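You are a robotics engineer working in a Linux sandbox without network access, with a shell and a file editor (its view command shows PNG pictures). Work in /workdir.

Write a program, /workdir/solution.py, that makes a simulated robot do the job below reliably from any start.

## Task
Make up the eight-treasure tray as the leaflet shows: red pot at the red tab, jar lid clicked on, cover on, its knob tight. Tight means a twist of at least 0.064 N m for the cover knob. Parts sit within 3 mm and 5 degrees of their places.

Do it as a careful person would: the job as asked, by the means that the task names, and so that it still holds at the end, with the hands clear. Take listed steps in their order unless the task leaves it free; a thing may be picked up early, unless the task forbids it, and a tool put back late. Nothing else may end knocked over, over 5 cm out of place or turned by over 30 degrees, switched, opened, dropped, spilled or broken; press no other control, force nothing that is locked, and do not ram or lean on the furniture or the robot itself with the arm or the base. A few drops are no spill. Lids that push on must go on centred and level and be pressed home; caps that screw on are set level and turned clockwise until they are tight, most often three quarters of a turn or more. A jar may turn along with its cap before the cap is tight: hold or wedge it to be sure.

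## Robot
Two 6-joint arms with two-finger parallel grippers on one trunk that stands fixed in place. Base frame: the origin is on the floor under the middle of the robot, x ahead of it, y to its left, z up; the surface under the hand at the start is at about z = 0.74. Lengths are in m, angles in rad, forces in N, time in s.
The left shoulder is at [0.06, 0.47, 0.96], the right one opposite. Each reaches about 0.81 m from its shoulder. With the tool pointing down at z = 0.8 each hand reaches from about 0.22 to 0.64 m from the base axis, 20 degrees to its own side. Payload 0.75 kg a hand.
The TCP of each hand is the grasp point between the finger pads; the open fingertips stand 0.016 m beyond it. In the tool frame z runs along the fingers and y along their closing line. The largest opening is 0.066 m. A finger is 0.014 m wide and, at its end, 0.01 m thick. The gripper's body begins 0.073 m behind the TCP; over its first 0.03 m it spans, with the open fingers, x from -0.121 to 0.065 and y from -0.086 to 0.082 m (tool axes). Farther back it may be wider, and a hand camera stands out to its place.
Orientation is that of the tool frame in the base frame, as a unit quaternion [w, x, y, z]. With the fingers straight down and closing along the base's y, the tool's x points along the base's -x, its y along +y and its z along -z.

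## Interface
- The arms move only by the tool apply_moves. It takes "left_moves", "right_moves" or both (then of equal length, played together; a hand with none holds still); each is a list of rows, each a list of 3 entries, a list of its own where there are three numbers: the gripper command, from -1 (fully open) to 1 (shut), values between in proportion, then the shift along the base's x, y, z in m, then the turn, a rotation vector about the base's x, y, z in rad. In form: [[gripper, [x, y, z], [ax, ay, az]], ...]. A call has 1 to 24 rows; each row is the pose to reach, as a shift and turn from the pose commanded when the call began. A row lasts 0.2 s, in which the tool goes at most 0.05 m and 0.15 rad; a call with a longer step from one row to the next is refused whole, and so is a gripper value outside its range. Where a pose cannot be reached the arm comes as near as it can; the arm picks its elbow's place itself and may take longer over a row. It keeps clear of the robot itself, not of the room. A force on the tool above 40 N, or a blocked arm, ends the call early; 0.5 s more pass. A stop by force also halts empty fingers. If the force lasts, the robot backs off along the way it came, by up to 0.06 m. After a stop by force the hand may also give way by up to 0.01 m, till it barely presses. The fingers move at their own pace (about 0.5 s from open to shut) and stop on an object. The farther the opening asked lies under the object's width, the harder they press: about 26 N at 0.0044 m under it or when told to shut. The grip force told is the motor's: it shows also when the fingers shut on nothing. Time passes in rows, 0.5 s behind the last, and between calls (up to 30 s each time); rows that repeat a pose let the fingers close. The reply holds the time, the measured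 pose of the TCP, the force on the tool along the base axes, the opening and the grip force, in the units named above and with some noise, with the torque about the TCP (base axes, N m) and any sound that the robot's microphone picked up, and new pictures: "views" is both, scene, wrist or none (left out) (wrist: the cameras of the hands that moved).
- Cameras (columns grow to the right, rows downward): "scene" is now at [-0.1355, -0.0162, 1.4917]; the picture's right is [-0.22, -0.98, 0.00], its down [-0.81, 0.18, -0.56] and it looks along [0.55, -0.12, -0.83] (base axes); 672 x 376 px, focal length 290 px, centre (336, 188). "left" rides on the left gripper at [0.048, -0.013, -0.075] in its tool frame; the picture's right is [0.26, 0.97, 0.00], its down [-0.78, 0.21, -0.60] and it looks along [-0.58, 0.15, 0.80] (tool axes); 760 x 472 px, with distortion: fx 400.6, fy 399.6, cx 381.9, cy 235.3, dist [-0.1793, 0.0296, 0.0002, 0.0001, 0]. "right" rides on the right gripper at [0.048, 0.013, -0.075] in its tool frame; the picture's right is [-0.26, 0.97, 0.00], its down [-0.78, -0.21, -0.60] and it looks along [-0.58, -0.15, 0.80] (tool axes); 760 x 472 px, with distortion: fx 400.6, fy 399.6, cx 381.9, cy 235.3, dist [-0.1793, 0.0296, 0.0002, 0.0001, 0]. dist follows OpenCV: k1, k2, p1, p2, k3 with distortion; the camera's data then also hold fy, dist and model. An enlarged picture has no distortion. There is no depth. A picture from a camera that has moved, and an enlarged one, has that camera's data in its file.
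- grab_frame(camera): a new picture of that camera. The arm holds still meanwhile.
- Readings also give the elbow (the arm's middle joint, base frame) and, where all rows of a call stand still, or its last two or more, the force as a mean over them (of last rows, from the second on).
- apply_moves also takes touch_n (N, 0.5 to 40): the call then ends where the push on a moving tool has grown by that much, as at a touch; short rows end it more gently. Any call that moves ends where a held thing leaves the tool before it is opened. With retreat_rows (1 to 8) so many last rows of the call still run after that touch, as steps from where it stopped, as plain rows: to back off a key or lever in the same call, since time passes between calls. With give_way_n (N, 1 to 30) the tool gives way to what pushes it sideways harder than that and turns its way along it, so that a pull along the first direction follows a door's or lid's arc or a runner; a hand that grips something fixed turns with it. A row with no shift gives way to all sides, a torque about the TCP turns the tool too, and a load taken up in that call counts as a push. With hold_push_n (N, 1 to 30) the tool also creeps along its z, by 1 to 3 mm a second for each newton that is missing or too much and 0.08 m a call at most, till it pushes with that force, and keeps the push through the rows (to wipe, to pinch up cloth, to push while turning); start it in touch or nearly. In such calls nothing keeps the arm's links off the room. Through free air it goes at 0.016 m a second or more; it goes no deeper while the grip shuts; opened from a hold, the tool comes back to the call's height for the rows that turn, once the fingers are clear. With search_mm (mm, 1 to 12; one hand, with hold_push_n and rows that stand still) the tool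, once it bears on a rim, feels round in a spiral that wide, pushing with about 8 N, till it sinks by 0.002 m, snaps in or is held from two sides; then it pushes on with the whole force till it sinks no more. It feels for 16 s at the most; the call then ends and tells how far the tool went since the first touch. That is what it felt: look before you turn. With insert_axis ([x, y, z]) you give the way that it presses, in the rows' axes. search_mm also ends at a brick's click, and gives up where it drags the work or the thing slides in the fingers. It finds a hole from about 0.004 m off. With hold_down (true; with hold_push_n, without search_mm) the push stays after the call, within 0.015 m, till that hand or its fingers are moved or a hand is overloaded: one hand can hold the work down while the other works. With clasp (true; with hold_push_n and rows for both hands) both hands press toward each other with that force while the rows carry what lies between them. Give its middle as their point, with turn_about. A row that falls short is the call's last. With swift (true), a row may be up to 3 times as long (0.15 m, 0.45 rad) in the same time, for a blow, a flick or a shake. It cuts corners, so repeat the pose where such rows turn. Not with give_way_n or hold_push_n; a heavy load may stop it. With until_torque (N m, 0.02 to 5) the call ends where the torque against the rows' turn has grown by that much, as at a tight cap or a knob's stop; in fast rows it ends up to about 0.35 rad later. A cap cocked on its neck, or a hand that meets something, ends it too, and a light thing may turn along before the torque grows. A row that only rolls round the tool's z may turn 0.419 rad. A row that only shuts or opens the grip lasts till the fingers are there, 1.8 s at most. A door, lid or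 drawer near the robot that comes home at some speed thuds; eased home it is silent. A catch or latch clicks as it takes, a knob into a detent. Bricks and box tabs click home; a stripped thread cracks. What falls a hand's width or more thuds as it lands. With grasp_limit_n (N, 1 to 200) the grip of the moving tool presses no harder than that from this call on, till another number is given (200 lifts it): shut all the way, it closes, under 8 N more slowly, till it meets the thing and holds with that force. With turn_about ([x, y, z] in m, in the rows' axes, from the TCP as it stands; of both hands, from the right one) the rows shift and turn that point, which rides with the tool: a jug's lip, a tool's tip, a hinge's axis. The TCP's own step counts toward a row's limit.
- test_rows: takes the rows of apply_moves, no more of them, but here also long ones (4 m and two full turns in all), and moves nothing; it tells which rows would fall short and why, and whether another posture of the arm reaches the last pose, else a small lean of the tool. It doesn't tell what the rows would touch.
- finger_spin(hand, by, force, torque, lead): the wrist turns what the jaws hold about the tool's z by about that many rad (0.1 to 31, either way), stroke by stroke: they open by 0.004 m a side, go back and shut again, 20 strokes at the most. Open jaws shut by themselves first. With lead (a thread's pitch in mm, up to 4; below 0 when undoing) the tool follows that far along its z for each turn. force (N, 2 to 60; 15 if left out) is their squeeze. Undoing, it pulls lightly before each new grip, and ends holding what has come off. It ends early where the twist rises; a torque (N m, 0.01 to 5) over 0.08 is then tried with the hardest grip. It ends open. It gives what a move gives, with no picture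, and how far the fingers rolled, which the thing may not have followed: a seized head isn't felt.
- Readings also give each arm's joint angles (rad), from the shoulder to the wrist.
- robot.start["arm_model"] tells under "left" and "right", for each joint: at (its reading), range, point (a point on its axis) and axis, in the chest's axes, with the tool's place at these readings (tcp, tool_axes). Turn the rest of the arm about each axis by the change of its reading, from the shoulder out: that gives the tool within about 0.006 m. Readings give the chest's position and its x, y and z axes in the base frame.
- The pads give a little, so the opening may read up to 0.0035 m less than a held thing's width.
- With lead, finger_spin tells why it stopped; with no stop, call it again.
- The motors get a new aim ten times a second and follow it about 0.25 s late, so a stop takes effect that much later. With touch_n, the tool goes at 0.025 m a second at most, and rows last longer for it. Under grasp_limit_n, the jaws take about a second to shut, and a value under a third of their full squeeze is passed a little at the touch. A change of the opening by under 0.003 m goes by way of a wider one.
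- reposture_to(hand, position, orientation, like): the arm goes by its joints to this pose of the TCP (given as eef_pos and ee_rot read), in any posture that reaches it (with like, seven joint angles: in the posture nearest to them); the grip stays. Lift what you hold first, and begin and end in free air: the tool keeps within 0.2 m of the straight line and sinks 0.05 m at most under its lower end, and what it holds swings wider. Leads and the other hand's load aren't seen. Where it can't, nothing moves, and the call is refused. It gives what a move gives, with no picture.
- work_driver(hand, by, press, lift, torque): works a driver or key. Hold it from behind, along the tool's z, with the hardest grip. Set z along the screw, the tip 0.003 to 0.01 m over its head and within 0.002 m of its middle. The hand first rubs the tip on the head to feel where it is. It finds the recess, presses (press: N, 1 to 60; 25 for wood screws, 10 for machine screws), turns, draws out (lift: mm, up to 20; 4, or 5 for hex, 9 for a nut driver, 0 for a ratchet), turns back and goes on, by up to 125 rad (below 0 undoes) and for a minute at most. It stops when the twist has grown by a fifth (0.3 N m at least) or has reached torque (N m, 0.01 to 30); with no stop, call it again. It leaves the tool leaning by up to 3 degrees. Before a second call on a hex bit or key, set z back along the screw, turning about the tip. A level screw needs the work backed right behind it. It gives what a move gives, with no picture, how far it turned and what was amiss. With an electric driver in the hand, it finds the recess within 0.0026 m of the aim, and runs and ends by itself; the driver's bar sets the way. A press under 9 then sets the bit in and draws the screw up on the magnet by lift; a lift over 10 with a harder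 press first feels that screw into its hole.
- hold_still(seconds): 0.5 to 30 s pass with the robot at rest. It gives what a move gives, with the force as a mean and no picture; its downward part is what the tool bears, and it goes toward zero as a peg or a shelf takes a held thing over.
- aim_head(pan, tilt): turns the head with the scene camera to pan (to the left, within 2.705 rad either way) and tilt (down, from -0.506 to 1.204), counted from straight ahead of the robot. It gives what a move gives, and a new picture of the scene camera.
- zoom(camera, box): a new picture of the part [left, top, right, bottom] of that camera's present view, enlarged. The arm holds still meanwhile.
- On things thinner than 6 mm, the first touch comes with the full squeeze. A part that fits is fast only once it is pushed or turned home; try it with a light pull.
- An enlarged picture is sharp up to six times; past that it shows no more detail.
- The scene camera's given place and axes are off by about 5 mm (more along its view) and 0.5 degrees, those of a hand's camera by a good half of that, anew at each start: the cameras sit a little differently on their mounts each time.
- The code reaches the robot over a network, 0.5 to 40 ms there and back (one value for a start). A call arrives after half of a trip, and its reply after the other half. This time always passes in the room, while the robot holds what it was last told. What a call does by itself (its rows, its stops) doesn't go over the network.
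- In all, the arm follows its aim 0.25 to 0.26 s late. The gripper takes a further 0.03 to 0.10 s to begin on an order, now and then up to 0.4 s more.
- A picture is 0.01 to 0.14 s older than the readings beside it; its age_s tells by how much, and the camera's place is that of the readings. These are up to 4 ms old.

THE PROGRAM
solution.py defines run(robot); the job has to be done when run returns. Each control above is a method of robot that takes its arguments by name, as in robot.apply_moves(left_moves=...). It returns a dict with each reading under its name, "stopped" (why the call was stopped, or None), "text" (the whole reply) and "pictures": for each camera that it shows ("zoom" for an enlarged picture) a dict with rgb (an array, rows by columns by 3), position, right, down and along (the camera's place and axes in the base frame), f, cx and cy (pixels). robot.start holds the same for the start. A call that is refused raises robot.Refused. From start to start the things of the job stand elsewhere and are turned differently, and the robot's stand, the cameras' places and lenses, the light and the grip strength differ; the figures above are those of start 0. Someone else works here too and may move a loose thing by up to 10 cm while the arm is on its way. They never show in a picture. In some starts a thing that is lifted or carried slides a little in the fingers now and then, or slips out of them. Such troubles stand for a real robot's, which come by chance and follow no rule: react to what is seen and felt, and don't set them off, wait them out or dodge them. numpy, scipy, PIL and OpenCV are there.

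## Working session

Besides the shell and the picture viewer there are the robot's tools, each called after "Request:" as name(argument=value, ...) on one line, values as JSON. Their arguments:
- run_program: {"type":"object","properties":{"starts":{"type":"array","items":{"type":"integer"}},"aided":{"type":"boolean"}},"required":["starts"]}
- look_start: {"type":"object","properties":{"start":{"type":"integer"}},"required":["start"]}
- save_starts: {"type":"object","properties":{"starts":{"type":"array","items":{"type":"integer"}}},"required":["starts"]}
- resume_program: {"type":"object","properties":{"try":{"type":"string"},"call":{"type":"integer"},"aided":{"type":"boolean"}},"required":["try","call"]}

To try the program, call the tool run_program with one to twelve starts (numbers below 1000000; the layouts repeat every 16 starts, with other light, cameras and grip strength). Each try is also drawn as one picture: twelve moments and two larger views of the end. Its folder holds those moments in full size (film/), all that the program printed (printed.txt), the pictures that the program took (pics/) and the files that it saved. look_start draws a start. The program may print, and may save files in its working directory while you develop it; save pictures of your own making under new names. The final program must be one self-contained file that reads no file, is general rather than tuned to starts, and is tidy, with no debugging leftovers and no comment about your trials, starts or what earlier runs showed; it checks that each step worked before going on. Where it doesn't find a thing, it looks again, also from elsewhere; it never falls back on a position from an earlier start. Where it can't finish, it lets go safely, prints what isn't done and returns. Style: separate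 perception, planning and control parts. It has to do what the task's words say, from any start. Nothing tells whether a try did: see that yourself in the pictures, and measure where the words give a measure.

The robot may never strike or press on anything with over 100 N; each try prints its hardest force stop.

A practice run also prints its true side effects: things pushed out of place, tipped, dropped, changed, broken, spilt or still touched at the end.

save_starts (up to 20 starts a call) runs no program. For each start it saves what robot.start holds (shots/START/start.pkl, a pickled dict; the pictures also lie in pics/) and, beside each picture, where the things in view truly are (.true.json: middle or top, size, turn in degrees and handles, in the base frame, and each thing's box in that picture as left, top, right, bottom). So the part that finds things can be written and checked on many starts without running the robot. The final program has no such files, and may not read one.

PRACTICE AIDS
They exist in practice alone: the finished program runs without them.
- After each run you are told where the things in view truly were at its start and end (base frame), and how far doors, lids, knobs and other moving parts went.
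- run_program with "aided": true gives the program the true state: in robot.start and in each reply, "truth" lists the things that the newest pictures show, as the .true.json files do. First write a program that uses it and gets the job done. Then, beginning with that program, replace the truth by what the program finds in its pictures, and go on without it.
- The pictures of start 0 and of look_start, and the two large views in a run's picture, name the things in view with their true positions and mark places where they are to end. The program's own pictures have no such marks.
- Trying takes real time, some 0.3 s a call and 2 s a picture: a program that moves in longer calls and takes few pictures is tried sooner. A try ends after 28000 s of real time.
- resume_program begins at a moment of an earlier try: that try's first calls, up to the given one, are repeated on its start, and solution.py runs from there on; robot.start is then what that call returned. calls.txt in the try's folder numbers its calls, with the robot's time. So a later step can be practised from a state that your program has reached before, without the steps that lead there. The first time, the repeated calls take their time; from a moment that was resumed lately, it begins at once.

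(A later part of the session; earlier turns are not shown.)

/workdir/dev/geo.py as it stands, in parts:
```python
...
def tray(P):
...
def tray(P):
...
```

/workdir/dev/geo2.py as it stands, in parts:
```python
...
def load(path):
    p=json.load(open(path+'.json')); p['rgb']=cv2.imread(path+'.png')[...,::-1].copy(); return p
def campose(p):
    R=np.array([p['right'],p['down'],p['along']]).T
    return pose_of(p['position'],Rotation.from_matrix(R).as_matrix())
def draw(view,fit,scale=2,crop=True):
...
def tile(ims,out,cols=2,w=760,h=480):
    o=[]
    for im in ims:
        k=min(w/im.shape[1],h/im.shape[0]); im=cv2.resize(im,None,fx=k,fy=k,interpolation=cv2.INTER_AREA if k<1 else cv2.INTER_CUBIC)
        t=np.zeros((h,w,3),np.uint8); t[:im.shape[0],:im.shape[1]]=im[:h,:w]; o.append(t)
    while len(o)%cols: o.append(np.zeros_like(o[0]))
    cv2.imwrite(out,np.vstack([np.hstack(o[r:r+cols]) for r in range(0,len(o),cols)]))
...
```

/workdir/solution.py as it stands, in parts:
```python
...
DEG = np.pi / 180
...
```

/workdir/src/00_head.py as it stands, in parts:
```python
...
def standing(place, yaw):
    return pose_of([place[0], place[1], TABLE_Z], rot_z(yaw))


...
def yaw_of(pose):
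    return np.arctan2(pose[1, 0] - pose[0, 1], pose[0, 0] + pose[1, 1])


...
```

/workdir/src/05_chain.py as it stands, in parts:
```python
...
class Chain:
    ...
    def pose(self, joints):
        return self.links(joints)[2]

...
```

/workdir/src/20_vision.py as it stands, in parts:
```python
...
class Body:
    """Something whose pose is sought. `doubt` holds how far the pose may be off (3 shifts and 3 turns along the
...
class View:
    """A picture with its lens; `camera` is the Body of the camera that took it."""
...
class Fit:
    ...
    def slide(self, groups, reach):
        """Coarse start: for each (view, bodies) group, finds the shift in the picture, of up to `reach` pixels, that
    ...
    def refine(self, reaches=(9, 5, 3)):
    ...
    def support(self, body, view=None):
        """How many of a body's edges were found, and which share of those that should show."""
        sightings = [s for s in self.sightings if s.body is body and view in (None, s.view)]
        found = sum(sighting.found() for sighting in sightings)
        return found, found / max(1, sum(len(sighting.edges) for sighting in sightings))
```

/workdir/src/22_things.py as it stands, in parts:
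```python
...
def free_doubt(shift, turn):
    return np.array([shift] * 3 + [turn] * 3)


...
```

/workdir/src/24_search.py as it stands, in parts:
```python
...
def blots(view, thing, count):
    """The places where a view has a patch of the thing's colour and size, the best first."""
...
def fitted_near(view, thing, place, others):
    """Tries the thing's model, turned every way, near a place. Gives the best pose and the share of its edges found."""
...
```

```bash
cd /workdir; cat src/20_vision.py src/22_things.py src/24_search.py
```

```text
# ======================================================================================================
# Perception: pictures, edges and the fit of models to them
# ======================================================================================================

# paint: hue and its tolerance (degrees), least saturation, most saturation
PAINTS = {
    "red": (1, 12, 0.2, 2), "teal": (176, 16, 0.2, 2), "orange": (23, 9, 0.25, 2), "purple": (277, 18, 0.2, 2),
    "yellow": (48, 9, 0.25, 2), "blue": (224, 16, 0.2, 2), "pink": (336, 14, 0.16, 0.7), "green": (125, 24, 0.2, 2),
    "gold": (43, 13, 0.3, 2),
}


def ramp(values, low, high):
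    return np.clip((values - low) / (high - low), 0, 1)


def white_of(rgb):
    """The colour of the light, from the picture's light and nearly grey parts."""
    pixels = rgb[::3, ::3].reshape(-1, 3).astype(np.float32) + 1
    pixels = pixels[pixels.max(axis=1) < 250]
    white = np.ones(3, np.float32)
    for spread in (0.4, 0.2, 0.1):
        balanced = pixels / white
        level = balanced.mean(axis=1)
        grey = np.ptp(balanced, axis=1) < spread * level
        if grey.sum() < 200:
            break
        grey &= level >= 0.7 * np.percentile(level[grey], 90)
        white = np.median(pixels[grey], axis=0)
    return np.maximum(white, 30)


class Body:
    """Something whose pose is sought. `doubt` holds how far the pose may be off (3 shifts and 3 turns along the
    base axes, about the pivot); None means that it is known."""

    def __init__(self, pose, shape=None, doubt=None, pivot=None):
        self.pose, self.shape, self.doubt, self.pivot = pose, shape, doubt, pivot
        self.covariance = None


class View:
    """A picture with its lens; `camera` is the Body of the camera that took it."""

    def __init__(self, picture, camera, white=None):
        self.camera = camera
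        self.focal = np.array([picture["f"], picture.get("fy", picture["f"])])
        self.centre = np.array([picture["cx"], picture["cy"]]) - 0.5
        self.dist = picture.get("dist")
        self.white = white_of(picture["rgb"]) if white is None else white
        self.image = cv2.GaussianBlur(picture["rgb"].astype(np.float32) / self.white.astype(np.float32), (0, 0), 0.7)
        self.size = np.array(self.image.shape[1::-1])
        self.hsv = cv2.cvtColor(self.image, cv2.COLOR_RGB2HSV)
        self.blind = np.zeros(self.image.shape[:2], np.uint8)
        self.maps = {}

    @property
    def eye(self):
        return self.camera.pose[:3, 3]

    def project(self, points):
        """Pixels of points; those that the lens cannot show come out far outside the picture."""
        local = (np.asarray(points) - self.eye) @ self.camera.pose[:3, :3]
        plane = local[..., :2] / np.maximum(local[..., 2:], 1e-4)
        if self.dist is not None:
            k1, k2, p1, p2, k3 = self.dist
            x, y = plane[..., 0], plane[..., 1]
            r2 = np.minimum(x * x + y * y, 2.5)
            gain = 1 + r2 * (k1 + r2 * (k2 + r2 * k3))
            plane = np.stack([x * gain + 2 * p1 * x * y + p2 * (r2 + 2 * x * x),
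                              y * gain + 2 * p2 * x * y + p1 * (r2 + 2 * y * y)], axis=-1)
        return plane * self.focal + self.centre

    def ray(self, pixel):
        plane = (np.asarray(pixel, float) - self.centre) / self.focal
        if self.dist is not None:
            plane = cv2.undistortPoints(plane.reshape(1, 1, 2), np.eye(3), np.asarray(self.dist, float)).ravel()
        return self.camera.pose[:3, :3] @ unit(np.r_[plane, 1.0])

    def on_level(self, pixel, z):
        ray = self.ray(pixel)
        return self.eye + ray * (z - self.eye[2]) / min(ray[2], -1e-3)

    def holds(self, pixels, margin=0.0):
        """Which pixels lie in the picture and are not blanked out."""
        columns, rows = np.moveaxis(np.clip(pixels.round(), 0, self.size - 1).astype(int), -1, 0)
        return np.all((pixels >= margin) & (pixels <= self.size - 1 - margin), axis=-1) & (self.blind[rows, columns] == 0)

    def silhouette(self, pose, solids, margin):
        """A mask of what convex solids cover in the picture, grown by a margin in pixels."""
        mask = np.zeros_like(self.blind)
        for solid in solids:
            points = carry(pose, solid.corners)
            points = points[(points - self.eye) @ self.camera.pose[:3, 2] > 0.005]
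            if len(points) >= 3:
                outline = cv2.convexHull(np.clip(self.project(points), -2e4, 2e4).round().astype(np.int32))
                cv2.fillConvexPoly(mask, outline, 1)
                cv2.polylines(mask, [outline], True, 1, 2 * margin + 1)
        return mask

    def paint_map(self, paint):
        """How well each pixel matches a paint, from 0 to 1."""
        if paint not in self.maps:
            hue, saturation, value = cv2.split(self.hsv)
            if paint == "black":
                match = ramp(value, 0.62, 0.42) * ramp(saturation * value, 0.2, 0.1)
            elif paint == "white":
                match = ramp(value, 0.45, 0.7) * ramp(saturation, 0.32, 0.18)
            else:
                middle, tolerance, low, high = PAINTS[paint]
                match = (ramp(np.abs(wrapped(hue - middle, 360)), 1.5 * tolerance, 0.75 * tolerance)
                         * ramp(saturation, low - 0.1, low + 0.1) * ramp(saturation, high + 0.08, high - 0.08)
                         * ramp(value, 0.14, 0.3))
            self.maps[paint] = match.astype(np.float32)
        return self.maps[paint]


def sampled(image, pixels):
    pixels = pixels.astype(np.float32)
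    return cv2.remap(image, pixels[..., 0], pixels[..., 1], cv2.INTER_LINEAR, borderMode=cv2.BORDER_REPLICATE)


class Sighting:
    """The edges of one body that should show in one view, and the places where the picture has such edges."""

    def __init__(self, view, body, others):
        self.view, self.body = view, body
        eye = carry(inverse(body.pose), view.eye)
        parts = [part for part in body.shape.solids + body.shape.borders if part.paint]
        outlines = [part.outline(eye) for part in parts]
        edges = np.concatenate(outlines)
        paints = np.concatenate([[part.paint] * len(outline) for part, outline in zip(parts, outlines)])
        lighter = np.concatenate([np.full(len(outline), isinstance(part, Border))
                                  for part, outline in zip(parts, outlines)])
        shown = view.holds(view.project(carry(body.pose, edges[:, 0])), 4)
        shown &= np.abs(np.einsum("nj,nj->n", edges[:, 1], unit(eye - edges[:, 0]))) < 0.97
        self.edges, self.paints, self.lighter = edges[shown], paints[shown], lighter[shown]
        if len(self.edges):
            shown = ~self.hidden(eye, others)
            self.edges, self.paints, self.lighter = self.edges[shown], self.paints[shown], self.lighter[shown]
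        self.pixels, self.normals = self.in_picture()
        self.offsets = self.strengths = None

    def hidden(self, eye, others):
        """Which edges are hidden, or have the same paint of the same body behind them."""
        points = self.edges[:, 0]
        sight = unit(points - eye)
        across = unit(np.cross(self.edges[:, 1], sight))
        beside = points - 0.0008 * across * np.sign(np.einsum("nj,nj->n", across, self.edges[:, 2]))[:, None]
        hidden = np.zeros(len(points), bool)
        for solid in self.body.shape.solids:
            hidden |= solid.cuts(points, eye, -0.0002)
            alike = (self.paints == solid.paint) & ~self.lighter
            if alike.any():
                hidden[alike] |= solid.cuts(beside[alike] + 0.3 * sight[alike], eye, -0.0001)
        for other in others:
            if other is not self.body and not other.shape.clear:
                into = inverse(other.pose) @ self.body.pose
                starts, end = carry(into, points - 0.002 * sight), carry(into, eye)
                if other.shape.hull.cuts(starts, end, 0.0005).any():
                    for solid in other.shape.solids:
                        hidden |= solid.cuts(starts, end, 0.0005)
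        return hidden

    def in_picture(self):
        """The edges' pixels and their outward normals in the picture."""
        point, direction, inward = self.edges.transpose(1, 0, 2)
        pixels, ahead, inside = self.view.project(
            carry(self.body.pose, np.stack([point, point + 1e-4 * direction, point + 1e-4 * inward])))
        normals = unit((ahead - pixels)[:, ::-1] * [1, -1])
        return pixels, normals * np.where(np.einsum("nj,nj->n", normals, inside - pixels) > 0, -1, 1)[:, None]

    def contrast(self, shifts, reach):
        """For each shift of the whole outline in the picture: how much better its inside matches than its outside."""
        total = np.zeros(len(shifts))
        for paint in set(self.paints):
            chosen = np.flatnonzero(self.paints == paint)
            chosen, count = chosen[::1 + len(chosen) // 200], len(chosen)
            pixels, step = self.pixels[chosen] + shifts[:, None], reach * self.normals[chosen]
            match, value = self.view.paint_map(paint), self.view.hsv[..., 2]
            inside, outside = sampled(match, pixels - step), sampled(match, pixels + step)
            lighter = inside * np.clip(4 * (sampled(value, pixels - step) - sampled(value, pixels + step)), -1, 1)
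            total += count * np.where(self.lighter[chosen], 0.6 * lighter, inside - outside).mean(axis=1)
        return total

    def search(self, reach):
        """Finds, across each edge and within a reach in pixels, the three best matching steps in the picture."""
        steps = np.arange(-reach - 2.5, reach + 2.75, 0.5)
        line = self.pixels[:, None] + steps[None, :, None] * self.normals[:, None]
        sideways = self.normals[:, None, ::-1] * [1, -1]
        colours = sum(sampled(self.view.image, line + k * sideways) for k in (-1.2, 0, 1.2)) / 3
        match = np.zeros(line.shape[:2], np.float32)
        for paint in set(self.paints):
            match[self.paints == paint] = sampled(self.view.paint_map(paint), line[self.paints == paint])
        change = colours[:, 2:-6] - colours[:, 6:-2]
        slope = np.linalg.norm(colours[:, 3:-5] - colours[:, 5:-3], axis=2)
        inside, outside = np.maximum(match[:, :-8], match[:, 1:-7]), match[:, 8:]
        size = np.linalg.norm(change, axis=2)
        quality = inside * np.where(self.lighter[:, None], ramp(change.max(axis=2), 0.015, 0.08)
                                    * (change.max(axis=2) > -change.min(axis=2)),
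                                    ramp(size, 0.03, 0.16) * (1 - 0.8 * ramp(outside, 0.4, 0.9)))
        left, middle, right = slope[:, :-2], slope[:, 1:-1], slope[:, 2:]
        quality = quality[:, 1:-1] * ((middle >= left) & (middle > right))
        quality *= ramp(middle / ((middle * (quality > 0.3)).max(axis=1, keepdims=True) + 1e-9), 0.15, 0.5)
        places = steps[5:-5] + 0.25 * np.clip((left - right) / np.minimum(left - 2 * middle + right, -1e-9), -1, 1)
        best = np.argsort(-quality, axis=1)[:, :3]
        self.offsets, self.strengths = np.take_along_axis(places, best, 1), np.take_along_axis(quality, best, 1)

    def misses(self, scale):
        """Each edge's distance in pixels to the step that suits it best, and the weight which that step gets."""
        points = carry(self.body.pose, self.edges[:, 0])
        moved = np.einsum("nj,nj->n", self.view.project(points) - self.pixels, self.normals)
        misses = self.offsets - moved[:, None]
        weights = self.strengths / (1 + (misses / scale) ** 2) ** 2
        best = weights.argmax(axis=1)[:, None]
        return np.take_along_axis(misses, best, 1)[:, 0], np.take_along_axis(weights, best, 1)[:, 0]

    def gradients(self):
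        """The edges' points, and how their pixels move along the normals when the points move."""
        points = carry(self.body.pose, self.edges[:, 0])
        moved = self.view.project(points + 1e-5 * np.eye(3)[:, None]) - self.view.project(points)
        return points, np.einsum("knj,nj->nk", moved, self.normals) / 1e-5

    def found(self):
        """How many of the edges have a step right where they should be."""
        misses, weights = self.misses(2.0)
        return int(np.sum((np.abs(misses) < 1.3) & (weights > 0.15)))


class Fit:
    """Moves bodies and cameras, as far as their doubt allows, until the bodies' edges lie on the pictures' edges."""

    PIXEL_NOISE = 1.5

    def __init__(self, views, sought, others=(), fixed_cameras=False):
        self.views, self.sought = list(views), list(sought)
        self.others = self.sought + [body for body in others if body not in self.sought]
        cameras = [] if fixed_cameras else {id(view.camera): view.camera for view in self.views}.values()
        self.free = [body for body in (*cameras, *self.sought) if body.doubt is not None]
        self.origins = [body.pose for body in self.free]
        self.pivots = [self.pivot_of(body) for body in self.free]
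        self.twists = np.zeros((len(self.free), 6))
        self.sightings = []

    @staticmethod
    def pivot_of(body):
        return body.pose[:3, 3] if body.pivot is None else body.pivot

    def sight(self):
        self.sightings = [Sighting(view, body, self.others) for view in self.views for body in self.sought]
        self.sightings = [sighting for sighting in self.sightings if len(sighting.edges) >= 4]

    def solve(self, equations):
        """One Gauss-Newton step on (sighting, misses, weights) triples."""
        size = 6 * len(self.free)
        if not size:
            return
        prior = np.concatenate([1 / np.square(body.doubt) for body in self.free])
        normal, pull = np.diag(prior), -prior * self.twists.ravel()
        for sighting, misses, weights in equations:
            points, gradients = sighting.gradients()
            jacobian = np.zeros((len(points), size))
            for body, sign in ((sighting.body, 1), (sighting.view.camera, -1)):
                if body in self.free:
                    k = self.free.index(body)
                    arms = points - self.pivots[k] - self.twists[k, :3]
                    jacobian[:, 6 * k:6 * k + 6] = sign * np.hstack([gradients, np.cross(arms, gradients)])
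            weighted = jacobian.T * weights / self.PIXEL_NOISE ** 2
            normal += weighted @ jacobian
            pull += weighted @ misses
        covariance = np.linalg.inv(normal)
        self.twists += (covariance @ pull).reshape(-1, 6)
        for k, body in enumerate(self.free):
            body.pose = twisted(self.origins[k], self.twists[k], self.pivots[k])
            body.covariance = covariance[6 * k:6 * k + 6, 6 * k:6 * k + 6]

    def slide(self, groups, reach):
        """Coarse start: for each (view, bodies) group, finds the shift in the picture, of up to `reach` pixels, that
        suits the bodies' outlines best, and moves what is free by that much."""
        self.sight()
        equations = []
        for view, bodies in groups:
            sightings = [s for s in self.sightings if s.view is view and s.body in bodies]
            best = np.zeros(2)
            for span, step in ((reach, max(2.0, reach / 16)), (4.0, 1.0)):
                shifts = best + np.mgrid[-span:span + 0.1:step, -span:span + 0.1:step].reshape(2, -1).T
                scores = sum(sighting.contrast(shifts, 1.5 + step / 2) for sighting in sightings)
                best = shifts[np.argmax(scores - 1e-3 * np.linalg.norm(shifts, axis=1))]
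            equations += [(s, s.normals @ best, np.full(len(s.edges), 0.2)) for s in sightings]
        self.solve(equations)
        return self

    def refine(self, reaches=(9, 5, 3)):
        for reach in reaches:
            self.sight()
            for sighting in self.sightings:
                sighting.search(reach)
            for scale in (0.9, 0.6, 0.45, 0.35):
                self.solve([(s, *s.misses(scale * reach)) for s in self.sightings])
        return self

    def support(self, body, view=None):
        """How many of a body's edges were found, and which share of those that should show."""
        sightings = [s for s in self.sightings if s.body is body and view in (None, s.view)]
        found = sum(sighting.found() for sighting in sightings)
        return found, found / max(1, sum(len(sighting.edges) for sighting in sightings))


# ======================================================================================================
# The things of the job
# ======================================================================================================

def level_doubt(shift, turn):
    return np.array([shift, shift, 1e-5, 1e-5, 1e-5, turn])


def free_doubt(shift, turn):
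    return np.array([shift] * 3 + [turn] * 3)


RESTING, ANCHORED, SOUGHT = level_doubt(0.001, 1 * DEG), level_doubt(0.0003, 0.2 * DEG), level_doubt(0.01, 8 * DEG)
HELD, SET_DOWN = free_doubt(0.003, 3 * DEG), free_doubt(0.004, 4 * DEG)


class Handle:
    """Where a thing is gripped: above `place`, whose z is the lowest that the fingertips may come, with the fingers
    closing across one of the `widths`, which are spread evenly round the thing, starting along its y."""

    def __init__(self, place, widths, clearance):
        self.place, self.widths, self.clearance = np.array(place, float), widths, clearance


class Thing(Body):
    """`period` is the turn after which it looks the same (0: round), and `blot` the paint, width and height of the
    patch of colour by which it is first found."""

    def __init__(self, name, shape, period, blot, handle=None):
        super().__init__(None, shape, RESTING)
        self.name, self.period, self.blot, self.handle = name, period, blot, handle
        self.placed = False

    def looks_alike(self, pose, step):
        """The poses in which it stands as it does in the given one."""
        return [turned(pose, angle) for angle in np.arange(0, 2 * np.pi - 0.01, self.period or step)]

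    def corners(self):
        return carry(self.pose, self.shape.hull.corners)


class Kit:
    """The things of the job, and their places in the tray as the leaflet shows them."""

    def __init__(self):
        self.tray = Thing("tray", tray_shape(), np.pi / 4, ("black", 0.22, 0.015))
        self.pots = [Thing(f"{paint} pot", pot_shape(paint), 2 * np.pi, (paint, 0.07, 0.022),
                           Handle((-0.0075, 0, 0.036), [0.012, 0.024] * 2, 0.008)) for paint in POT_ORDER]
        self.jar = Thing("seed jar", jar_shape(), 0, ("red", 0.034, 0.040), Handle((0, 0, 0.021), [0.055] * 24, 0.006))
        self.lid = Thing("jar lid", lid_shape(), 0, ("gold", 0.056, 0.008), Handle((0, 0, 0.002), [0.057] * 24, 0.006))
        self.cover = Thing("cover", cover_shape(), np.pi / 4, ("gold", 0.028, COVER_DISC),
                           Handle((0, 0, COVER_DISC + 0.0005), [0.006] * 24, 0.008))
        self.knob = Thing("cover knob", knob_shape(), 0, ("red", 0.03, 0.02), Handle((0, 0, 0.012), [0.029] * 24, 0.007))
        self.things = [self.tray, *self.pots, self.cover, self.jar, self.lid, self.knob]

    def found(self):
        return [thing for thing in self.things if thing.pose is not None]

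    def place_of(self, thing):
        if thing in self.pots:
            compartment = turned(self.tray.pose, self.pots.index(thing) * np.pi / 4)
            return compartment @ pose_of([POT_RADIUS, 0, TRAY_FLOOR], rot_z(np.pi))
        base, height = {self.jar: (self.tray, TRAY_FLOOR), self.lid: (self.jar, LID_SEAT),
                        self.cover: (self.tray, TRAY_LEDGE), self.knob: (self.cover, COVER_DISC)}[thing]
        return pose_of(carry(base.pose, height * UP), self.tray.pose[:3, :3])

# ======================================================================================================
# Perception: finding things, and what else stands on the table
# ======================================================================================================

WORK_AREA = np.array([[0.15, -0.7], [0.9, 0.7]])


def table_grid(cell):
    xs, ys = (np.arange(low, high, cell) for low, high in WORK_AREA.T)
    return np.stack(np.meshgrid(xs, ys, [TABLE_Z], indexing="ij"), axis=-1)[:, :, 0]


def blots(view, thing, count):
    """The places where a view has a patch of the thing's colour and size, the best first."""
    paint, width, height = thing.blot
    cell = max(0.003, width / 25)
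    grid = table_grid(cell)
    pixels = view.project(grid + height * UP)
    shown = view.holds(pixels)
    match = sampled(view.paint_map(paint), pixels) * shown
    score = cv2.GaussianBlur(match, (0, 0), width / cell / 4) - cv2.GaussianBlur(match, (0, 0), width / cell / 1.5)
    peaks = (score == cv2.dilate(score, np.ones((9, 9)))) & (score > 0.08) & shown
    return grid[peaks][np.argsort(-score[peaks])[:count]]


def fitted_near(view, thing, place, others):
    """Tries the thing's model, turned every way, near a place. Gives the best pose and the share of its edges found."""
    trials = []
    for yaw in np.arange(0, thing.period or 0.1, min(15 * DEG, thing.period / 6) or 1):
        body = Body(standing(place, yaw), thing.shape, SOUGHT)
        sighting = Sighting(view, body, others)
        if len(sighting.edges) >= 15:
            reach = (0.005 + 0.12 * thing.blot[1]) * view.focal[0] / length(place - view.eye)
            step = max(2.0, reach / 6)
            shifts = np.mgrid[-reach:reach + 0.1:step, -reach:reach + 0.1:step].reshape(2, -1).T
            trials.append((sighting.contrast(shifts, 1.5 + step / 2).max() / len(sighting.edges), reach, body))
    best = (None, 0.0)
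    for contrast, reach, body in sorted(trials, key=lambda trial: -trial[0])[:4 if thing.period > np.pi else 1]:
        if contrast > 0.05:
            fit = Fit([view], [body], others, fixed_cameras=True).slide([(view, [body])], reach).refine((7, 4, 3))
            found, share = fit.support(body)
            whole = np.mean(view.holds(view.project(carry(body.pose, thing.shape.hull.corners))))
            if found >= 15 and share * np.sqrt(whole) > best[1]:
                best = (body.pose, share * np.sqrt(whole))
    return best


def locate(thing, views, others):
    """Where the thing stands on the table according to the views, or None."""
    best, best_share = None, 0.5
    for view in views:
        for place in blots(view, thing, 5):
            if not any(cv2.pointPolygonTest(footprint(other), place[:2], False) > 0 for other in others):
                pose, share = fitted_near(view, thing, place, others)
                if share > best_share:
                    best, best_share = pose, share
    return best


def footprint(thing):
    return cv2.convexHull(thing.corners()[:, :2].astype(np.float32))


def tab_turn(tray, views, others):
    """The turn that brings the tray's x to its red tab, or None if no tab shows."""
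    scores = np.zeros(8)
    for view in views:
        red = view.paint_map("red").copy()
        for other in others:
            red *= 1 - view.silhouette(other.pose, other.shape.solids, 1)
        pixels = view.project([carry(turned(tray.pose, k * np.pi / 4), TRAY_TAB) for k in range(8)])
        scores = np.maximum(scores, (sampled(red, pixels) * view.holds(pixels)).mean(axis=1))
    return scores.argmax() * np.pi / 4 if scores.max() > 0.2 else None


def foreign_heights(views, things, cell):
    """How tall anything that is not part of the job can be at each place of the table: as tall as the upright above
    that place stays on dark or coloured parts of the pictures."""
    grid, rises = table_grid(cell), np.arange(0, 0.151, 0.005)
    foreign, bare = np.zeros((2, len(rises), *grid.shape[:2]), bool)
    for view in views:
        known = np.any([view.silhouette(thing.pose, [thing.shape.hull], 4) for thing in things], axis=0)
        marked = ((view.hsv[..., 1] > 0.25) | (view.hsv[..., 2] < 0.6)) & ~known
        marked = cv2.morphologyEx(marked.astype(np.uint8), cv2.MORPH_CLOSE, np.ones((13, 13)))
        for k, rise in enumerate(rises):
            pixels = view.project(grid + rise * UP)
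            shown = view.holds(pixels)
            hit = sampled(marked, pixels) > 0
            foreign[k] |= shown & hit
            bare[k] |= shown & ~hit
    standing_part = np.logical_and.accumulate(foreign | ~bare & (rises > 0)[:, None, None], axis=0)
    heights = np.max((standing_part & foreign) * rises[:, None, None], axis=0)
    heights[grid[..., 0] < min(thing.corners()[:, 0].min() for thing in things)] = 0
    return cv2.morphologyEx(heights.astype(np.float32), cv2.MORPH_OPEN, np.ones((2, 2)))
```

```bash
cd /workdir; cat dev/geo2.py dev/s1.py dev/mont.py dev/x3.py
```

```text
import json,glob,pickle,sys
for f in sorted(glob.glob('/workdir/src/*.py')): exec(compile(open(f).read(),f,'exec'))
np.set_printoptions(precision=2,suppress=True,linewidth=200)
def load(path):
    p=json.load(open(path+'.json')); p['rgb']=cv2.imread(path+'.png')[...,::-1].copy(); return p
def campose(p):
    R=np.array([p['right'],p['down'],p['along']]).T
    return pose_of(p['position'],Rotation.from_matrix(R).as_matrix())
def draw(view,fit,scale=2,crop=True):
    im=np.clip(view.image*170,0,255).astype(np.uint8)[...,::-1]
    im=cv2.resize(im,None,fx=scale,fy=scale,interpolation=cv2.INTER_CUBIC)
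    allp=[]
    for s in fit.sightings:
        if s.view is not view: continue
        px,_=s.in_picture(); allp.append(px)
        ok=np.ones(len(px),bool)
        if s.offsets is not None:
            m,w=s.misses(2.0); ok=(abs(m)<1.3)&(w>0.15)
        for u,o in zip(px,ok):
            cv2.circle(im,tuple(np.round(((u+0.5)*scale-0.5)*16).astype(int)),20,(0,255,0) if o else (255,0,255),-1,cv2.LINE_AA,4)
    if crop and allp:
        a=np.vstack(allp)*scale; lo=np.maximum(a.min(0)-25,0).astype(int); hi=(a.max(0)+25).astype(int)
        im=im[lo[1]:hi[1],lo[0]:hi[0]]
    return im
def tile(ims,out,cols=2,w=760,h=480):
    o=[]
    for im in ims:
        k=min(w/im.shape[1],h/im.shape[0]); im=cv2.resize(im,None,fx=k,fy=k,interpolation=cv2.INTER_AREA if k<1 else cv2.INTER_CUBIC)
        t=np.zeros((h,w,3),np.uint8); t[:im.shape[0],:im.shape[1]]=im[:h,:w]; o.append(t)
    while len(o)%cols: o.append(np.zeros_like(o[0]))
    cv2.imwrite(out,np.vstack([np.hstack(o[r:r+cols]) for r in range(0,len(o),cols)]))
from scipy.spatial import cKDTree
def shapefit(fit,make,P,names,bodies,sig=0.002,outer=3):
    """joint GN on shape params + poses of a Fit"""
    P=dict(P); P0=dict(P)
    for it in range(outer):
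        for b,a in bodies: b.shape=make(P,*a)
        fit.refine((4,3))
        ns=len(names); size=6*len(fit.free)+ns
        prior=np.r_[np.concatenate([1/np.square(b.doubt) for b in fit.free]),np.full(ns,1/sig**2)]
        N=np.diag(prior); g=-prior*np.r_[fit.twists.ravel(),[P[n]-P0[n] for n in names]]
        alt={}
        for n in names:
            Q=dict(P); Q[n]+=1e-4
            alt[n]={id(b):make(Q,*a) for b,a in bodies}
        for s in fit.sightings:
            m,w=s.misses(1.5); pts,gr=s.gradients(); J=np.zeros((len(m),size))
            for body,sign in ((s.body,1),(s.view.camera,-1)):
                if body in fit.free:
                    k=fit.free.index(body); J[:,6*k:6*k+6]=sign*np.hstack([gr,np.cross(pts-fit.pivots[k]-fit.twists[k,:3],gr)])
            if id(s.body) in alt[names[0]]:
                eye=carry(inverse(s.body.pose),s.view.eye)
                for j,n in enumerate(names):
                    sh=alt[n][id(s.body)]
                    E=np.concatenate([p.outline(eye) for p in sh.solids+sh.borders if p.paint])
                    key=lambda e:np.hstack([e[:,0],0.004*e[:,2]])
                    dd,i=cKDTree(key(E)).query(key(s.edges))
                    d=E[i,0]-s.edges[:,0]; d-=E[i,1]*np.einsum('nj,nj->n',d,E[i,1])[:,None]
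                    d[np.linalg.norm(d,axis=1)>4e-4]=0
                    J[:,size-ns+j]=np.einsum('nj,nj->n',d@s.body.pose[:3,:3].T,gr)/1e-4
            W=J.T*w/1.5**2; N+=W@J; g+=W@m
        C=np.linalg.inv(N); x=C@g
        for j,n in enumerate(names): P[n]+=x[size-ns+j]
        fit.twists+=x[:size-ns].reshape(-1,6)
        for k,b in enumerate(fit.free): b.pose=twisted(fit.origins[k],fit.twists[k],fit.pivots[k])
    print('  '.join('%s=%.2f(%.2f)'%(n,P[n]*1e3,np.sqrt(C[size-ns+j,size-ns+j])*1e3) for j,n in enumerate(names)))
    for b,a in bodies: b.shape=make(P,*a)
    fit.refine((3,))
    return P
exec(open('/workdir/dev/geo2.py').read())
import time
NAMES={'tray':'lacquer tray','cover':'tray cover'}
def survey(s):
    d=glob.glob(f'runs/00[89]_start{s}/pics')[0]; p0=load(d+'/003_scene')
    cam=Body(campose(p0),doubt=free_doubt(.006,.01))
    V=[View(load(d+'/%03d_zoom'%i),cam) for i in (4,5,6,7)]
    kit=Kit(); t0=time.time()
    for t in kit.things: t.pose=locate(t,V,kit.found())
    miss=[t.name for t in kit.things if t.pose is None]
    for t in kit.found(): t.doubt=SOUGHT
    f=Fit(V,kit.found()).refine((5,3))
    kit.tray.pose=turned(kit.tray.pose,tab_turn(kit.tray,V,kit.found()[1:]))
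    return kit,V,f,miss,time.time()-t0
if __name__=='__main__':
  ims=[];out={}
  for s in map(int,sys.argv[1:]):
    kit,V,f,miss,dt=survey(s)
    T={t['name']:t for t in json.load(open(f'shots/{s}/pics/000_scene.true.json'))['things']}
    E=[];Y=[]
    for t in kit.found():
        tt=T.get(NAMES.get(t.name,t.name.replace(' pot',' snack pot')))
        if tt: E.append(t.pose[:2,3]-tt['centre'][:2]-[0.008*(t is kit.tray),0]); Y.append(wrapped(yaw_of(t.pose)-(tt['yaw']+90)*DEG,t.period) if t.period else 0)
    E=np.array(E)*1e3
    print(s,miss,'%.1fs'%dt,'mean',E.mean(0),'max dev %.1f'%np.abs(E-E.mean(0)).max(),'yaw %.1f'%(np.abs(Y).max()/DEG),'tab %.0f'%(yaw_of(kit.tray.pose)/DEG),np.array([f.support(t)[1] for t in kit.found()]))
    H=foreign_heights(V,kit.found(),0.004)
    im=cv2.applyColorMap((H/0.15*255).astype(np.uint8),cv2.COLORMAP_JET)
    for t in kit.found(): cv2.polylines(im,[((footprint(t)[:,0]-WORK_AREA[0])/0.004)[:,::-1].astype(np.int32)],True,(255,255,255))
    ims.append(im[::-1,::-1]); pickle.dump(([t.pose for t in kit.things],H),open(f'tmp/survey{s}.pkl','wb'))
  tile(ims,'tmp/h%s.png'%sys.argv[1],4,450,242)
import sys, cv2, numpy as np, glob
def mont(files,out,cols=2,scale=1.0,gamma=1.0,label=True):
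    ims=[cv2.imread(f) if isinstance(f,str) else f for f in files]
    H=max(i.shape[0] for i in ims); W=max(i.shape[1] for i in ims)
    o=[]
    for f,i in zip(files,ims):
        if gamma!=1: i=(255*(i/255.)**gamma).astype(np.uint8)
        t=np.zeros((H,W,3),np.uint8); t[:i.shape[0],:i.shape[1]]=i
        if scale!=1: t=cv2.resize(t,None,fx=scale,fy=scale,interpolation=cv2.INTER_AREA if scale<1 else cv2.INTER_CUBIC)
        if label and isinstance(f,str): cv2.putText(t,f.split('/')[-1][:-4],(4,14),0,0.45,(0,255,255),1)
        o.append(t)
    while len(o)%cols: o.append(np.zeros_like(o[0]))
    cv2.imwrite(out,np.vstack([np.hstack(o[r:r+cols]) for r in range(0,len(o),cols)]))
if __name__=='__main__':
    mont(sys.argv[5:],sys.argv[1],int(sys.argv[2]),float(sys.argv[3]),float(sys.argv[4]))
import pickle
def quat(R):
    x,y,z,w=Rotation.from_matrix(R).as_quat(); return [w,x,y,z]
DOWN=np.diag([-1.,1,-1])
np.set_printoptions(precision=1,suppress=True,linewidth=220)
def proj(p,c):
    d=np.array(p)-c['position']
    return np.array([c['cx']+c['f']*d@c['right']/(d@c['along']), c['cy']+c['f']*d@c['down']/(d@c['along'])])
def run(robot):
    LOG=[]
    ch={h:Chain(h,robot.start) for h in ('left','right')}
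    aim={}; grip={'left':-1,'right':-1}
    def post(h,T):
        q=ch[h].solve(T)
        r=robot.reposture_to(hand=h,position=list(T[:3,3]),orientation=quat(T[:3,:3]),like=list(ch[h].as_reading(q)))
        aim[h]=T; return q
    def go(h,q1):
        c=ch[h]; q0=c.solve(aim[h]); n=2
        while True:
            P=[c.pose(q0+(q1-q0)*(0.5-0.5*np.cos(np.pi*i/n))) for i in range(n+1)]
            if all(length(twist_between(a,b)[:3])<0.045 and length(twist_between(a,b)[3:])<0.135 for a,b in zip(P,P[1:])): break
            n+=1
        P=P[1:]
        while P:
            chunk,P=P[:24],P[24:]
            r=robot.apply_moves(**{h+'_moves':[[-1,list(e[:3]),list(e[3:])] for e in [twist_between(aim[h],T) for T in chunk]]},views='none'); aim[h]=chunk[-1]
        LOG.append((h,q0,q1,{k:v for k,v in r.items() if k not in('pictures','truth','text')}))
    PARK={h:pose_of([0.3,s*0.56,1.03],rot_z(s*0.36)@DOWN) for h,s in (('left',1),('right',-1))}
    for h in PARK: post(h,PARK[h])
    r=robot.aim_head(pan=0.0,tilt=0.9); c=r['pictures']['scene']
    for x in (0.36,0.64):
        for y in (0.29,-0.29):
            u=np.array([proj([x+a*0.18,y+b*0.33,0.76],c) for a in (-1,1) for b in (-1,1)])
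            robot.zoom(camera='scene',box=[int(v) for v in np.r_[u.min(0),u.max(0)]])
    t=[t for t in robot.start['truth'] if 'tray' in t['name'] and 'lacq' in t['name']][0]['centre']
    u=np.array([proj([t[0]+a,t[1]+0.02+b*0.22,z],c) for a,z in ((0.147,0.74),(0.34,1.005)) for b in (-1,1)])
    robot.zoom(camera='scene',box=[int(v) for v in np.r_[u.min(0),u.max(0)]])
    rng=np.random.default_rng(int(c['f']*1000+c['position'][0]*1e4)%10000)
    h='left' if rng.random()<0.5 else 'right'; s=1 if h=='left' else -1
    k=0
    while k<8:
        T=pose_of([rng.uniform(.3,.52),s*rng.uniform(-.15,.3),rng.uniform(.94,.97)],rot_z(-s*rng.uniform(-.5,1.6))@rot_y(-rng.uniform(-.2,.6))@DOWN)
        q=ch[h].solve(T); q2=ch[h].solve(raised(T,-0.03))
        if min(ch[h].leeway(q),ch[h].leeway(q2))<0 or abs(q[3])>1.2: continue
        go(h,q); go(h,q2); go(h,q); k+=1
    go(h,ch[h].solve(PARK[h]))
    pickle.dump(LOG,open('log.pkl','wb'))
```

View /workdir/start0/pics/000_scene.png

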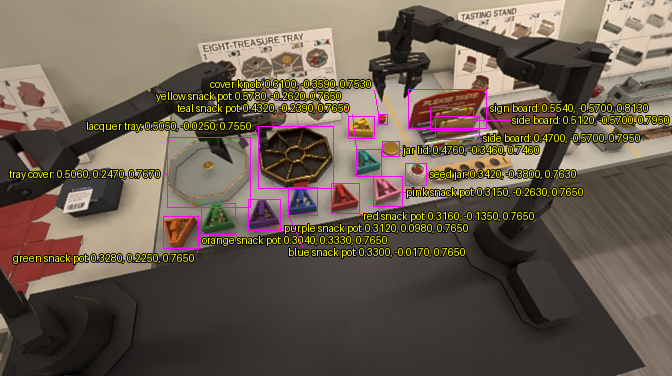

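```bash
cd /workdir; ls runs/008_start0/pics; python3 dev/mont.py tmp/a.png 2 1 1 runs/008_start0/pics/00{4,5,6,7}_zoom.png; cat shots/0/pics/000_scene.true.json | head -c 3500
```

```text
000_left.json
000_left.png
000_right.json
000_right.png
000_scene.json
000_scene.png
003_scene.json
003_scene.png
004_zoom.json
004_zoom.png
005_zoom.json
005_zoom.png
006_zoom.json
006_zoom.png
007_zoom.json
007_zoom.png
008_zoom.json
008_zoom.png
{"time_s": 0.0, "things": [{"name": "lacquer tray", "centre": [0.505, -0.025, 0.755], "size": [0.235, 0.252, 0.031], "yaw": -90.0, "tilt": 0, "foot_top_z": [0.74, 0.771], "box": [258, 126, 333, 188]}, {"name": "red snack pot", "centre": [0.316, -0.135, 0.765], "size": [0.085, 0.075, 0.051], "yaw": -88.0, "tilt": 0, "foot_top_z": [0.74, 0.791], "box": [331, 183, 359, 213]}, {"name": "teal snack pot", "centre": [0.432, -0.239, 0.765], "size": [0.085, 0.075, 0.051], "yaw": -85.0, "tilt": 0, "foot_top_z": [0.74, 0.791], "box": [356, 149, 381, 176]}, {"name": "orange snack pot", "centre": [0.304, 0.333, 0.765], "size": [0.085, 0.075, 0.051], "yaw": 84.0, "tilt": 0, "foot_top_z": [0.74, 0.791], "box": [163, 216, 198, 248]}, {"name": "purple snack pot", "centre": [0.312, 0.098, 0.765], "size": [0.085, 0.075, 0.051], "yaw": -92.0, "tilt": 0, "foot_top_z": [0.74, 0.791], "box": [248, 199, 280, 230]}, {"name": "yellow snack pot", "centre": [0.578, -0.262, 0.765], "size": [0.085, 0.075, 0.051], "yaw": 5.0, "tilt": 0, "foot_top_z": [0.74, 0.791], "box": [348, 116, 374, 138]}, {"name": "blue snack pot", "centre": [0.33, -0.017, 0.765], "size": [0.085, 0.075, 0.051], "yaw": -94.0, "tilt": 0, "foot_top_z": [0.74, 0.791], "box": [288, 187, 317, 215]}, {"name": "pink snack pot", "centre": [0.315, -0.263, 0.765], "size": [0.085, 0.075, 0.051], "yaw": -80.0,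 "tilt": 0, "foot_top_z": [0.74, 0.791], "box": [373, 176, 402, 206]}, {"name": "green snack pot", "centre": [0.328, 0.225, 0.765], "size": [0.085, 0.075, 0.051], "yaw": -88.0, "tilt": 0, "foot_top_z": [0.74, 0.791], "box": [201, 203, 235, 234]}, {"name": "seed jar", "centre": [0.342, -0.38, 0.763], "size": [0.056, 0.056, 0.047], "yaw": -100.0, "tilt": 0, "foot_top_z": [0.74, 0.787], "box": [405, 163, 426, 185]}, {"name": "tray cover", "centre": [0.506, 0.247, 0.767], "size": [0.233, 0.233, 0.054], "yaw": -91.0, "tilt": 0, "foot_top_z": [0.74, 0.794], "box": [167, 137, 250, 207]}, {"name": "jar lid", "centre": [0.476, -0.346, 0.746], "size": [0.057, 0.057, 0.012], "yaw": 91.0, "tilt": 0, "foot_top_z": [0.74, 0.752], "box": [382, 141, 399, 156]}, {"name": "cover knob", "centre": [0.61, -0.359, 0.753], "size": [0.03, 0.03, 0.026], "yaw": 167.0, "tilt": 0, "foot_top_z": [0.74, 0.766], "box": [378, 114, 387, 124]}, {"name": "side board", "centre": [0.47, -0.57, 0.795], "size": [0.132, 0.006, 0.099], "yaw": -90.0, "tilt": 0, "foot_top_z": [0.746, 0.845], "box": [435, 116, 479, 139]}, {"name": "sign board", "centre": [0.554, -0.57, 0.813], "size": [0.262, 0.006, 0.134], "yaw": -90.0, "tilt": 0, "foot_top_z": [0.746, 0.88], "box": [408, 89, 486, 128]}, {"name": "side board", "centre": [0.512, -0.57, 0.795], "size": [0.132, 0.006, 0.099], "yaw": -90.0, "tilt": 0, "foot_top_z": [0.746, 0.845], "box": [430, 107, 473, 130]}]}
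```

View /workdir/tmp/a.png

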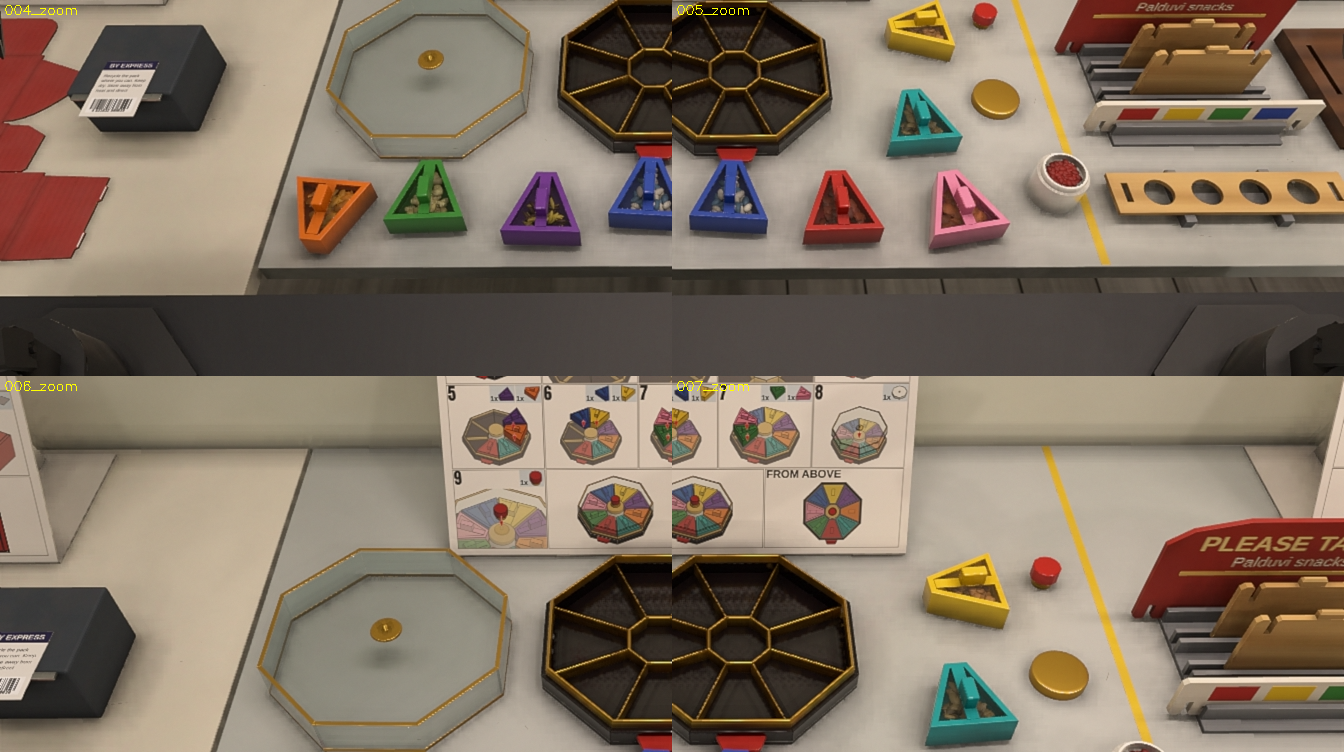

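```bash
cd /workdir; cat > dev/s2.py <<'E'
exec(open('/workdir/dev/geo2.py').read())
import time
s=int(sys.argv[1])
d=glob.glob(f'runs/00[89]_start{s}/pics')[0]; p0=load(d+'/003_scene')
cam=Body(campose(p0),doubt=free_doubt(.006,.01))
V=[View(load(d+'/%03d_zoom'%i),cam) for i in (4,5,6,7)]
kit=Kit()
for v in V:
    print('view')
    for pl in blots(v,kit.tray,5):
        t0=time.time(); p,sh=fitted_near(v,kit.tray,pl,[]); print(pl*1e3,None if p is None else (p[:2,3]*1e3,yaw_of(p)/DEG),sh,time.time()-t0)
T={t['name']:t for t in json.load(open(f'shots/{s}/pics/000_scene.true.json'))['things']}
kit.tray.pose=standing(np.add(T['lacquer tray']['centre'],[.008,0,0]),np.pi); kit.tray.doubt=SOUGHT
f=Fit(V,[kit.tray],fixed_cameras=True).slide([(V[1],[kit.tray])],15).refine((7,4,3)); print(kit.tray.pose[:2,3]*1e3,[f.support(kit.tray,v) for v in V])
tile([draw(v,f,3) for v in V],'tmp/a.png')
E
OMP_NUM_THREADS=1 python3 dev/s2.py 0
```

```text
view
[150.  294.4 740. ] (array([123.6 , 305.93]), np.float64(0.2778193691873392)) 0.07044975310714681 0.2513284683227539
[150.  505.6 740. ] None 0.0 0.13193345069885254
[528.4  21.6 740. ] (array([565.27,  23.98]), np.float64(-0.6829245998871358)) 0.1361658328636257 0.2619478702545166
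[519.6 584.8 740. ] (array([544.9 , 591.49]), np.float64(4.133457201539735)) 0.06661733875264912 0.30506372451782227
view
[ 150.  -497.6  740. ] (array([ 127.14, -491.44]), np.float64(0.045229157543985925)) 0.07821977667992783 0.25438904762268066
[150.  -57.6 740. ] (array([124.95, -36.45]), np.float64(0.43022223103929824)) 0.07087643931664288 0.2501254081726074
[537.2 -31.2 740. ] (array([516.57, -25.5 ]), np.float64(0.19203834896588484)) 0.8317758115443761 0.2691159248352051
[ 528.4 -497.6  740. ] (array([ 544.44, -512.82]), np.float64(1.1405555587250804)) 0.11249839804062561 0.30406808853149414
view
[519.6  30.4 740. ] (array([515.87,  49.96]), np.float64(-0.5492166854493078)) 0.10163623320697568 0.29831528663635254
[510.8 567.2 740. ] None 0.0 0.15289592742919922
view
[528.4 -40.  740. ] (array([516.34, -25.57]), np.float64(0.19918184906580244)) 0.8117513321576209 0.3132023811340332
[ 510.8 -497.6  740. ] (array([ 542.14, -511.09]), np.float64(5.342436423746071)) 0.07966457023060797 0.3278954029083252
[516.31 -25.34] [(236, 0.9516129032258065), (341, 0.963276836158192), (224, 0.8853754940711462), (341, 0.9291553133514986)]
```

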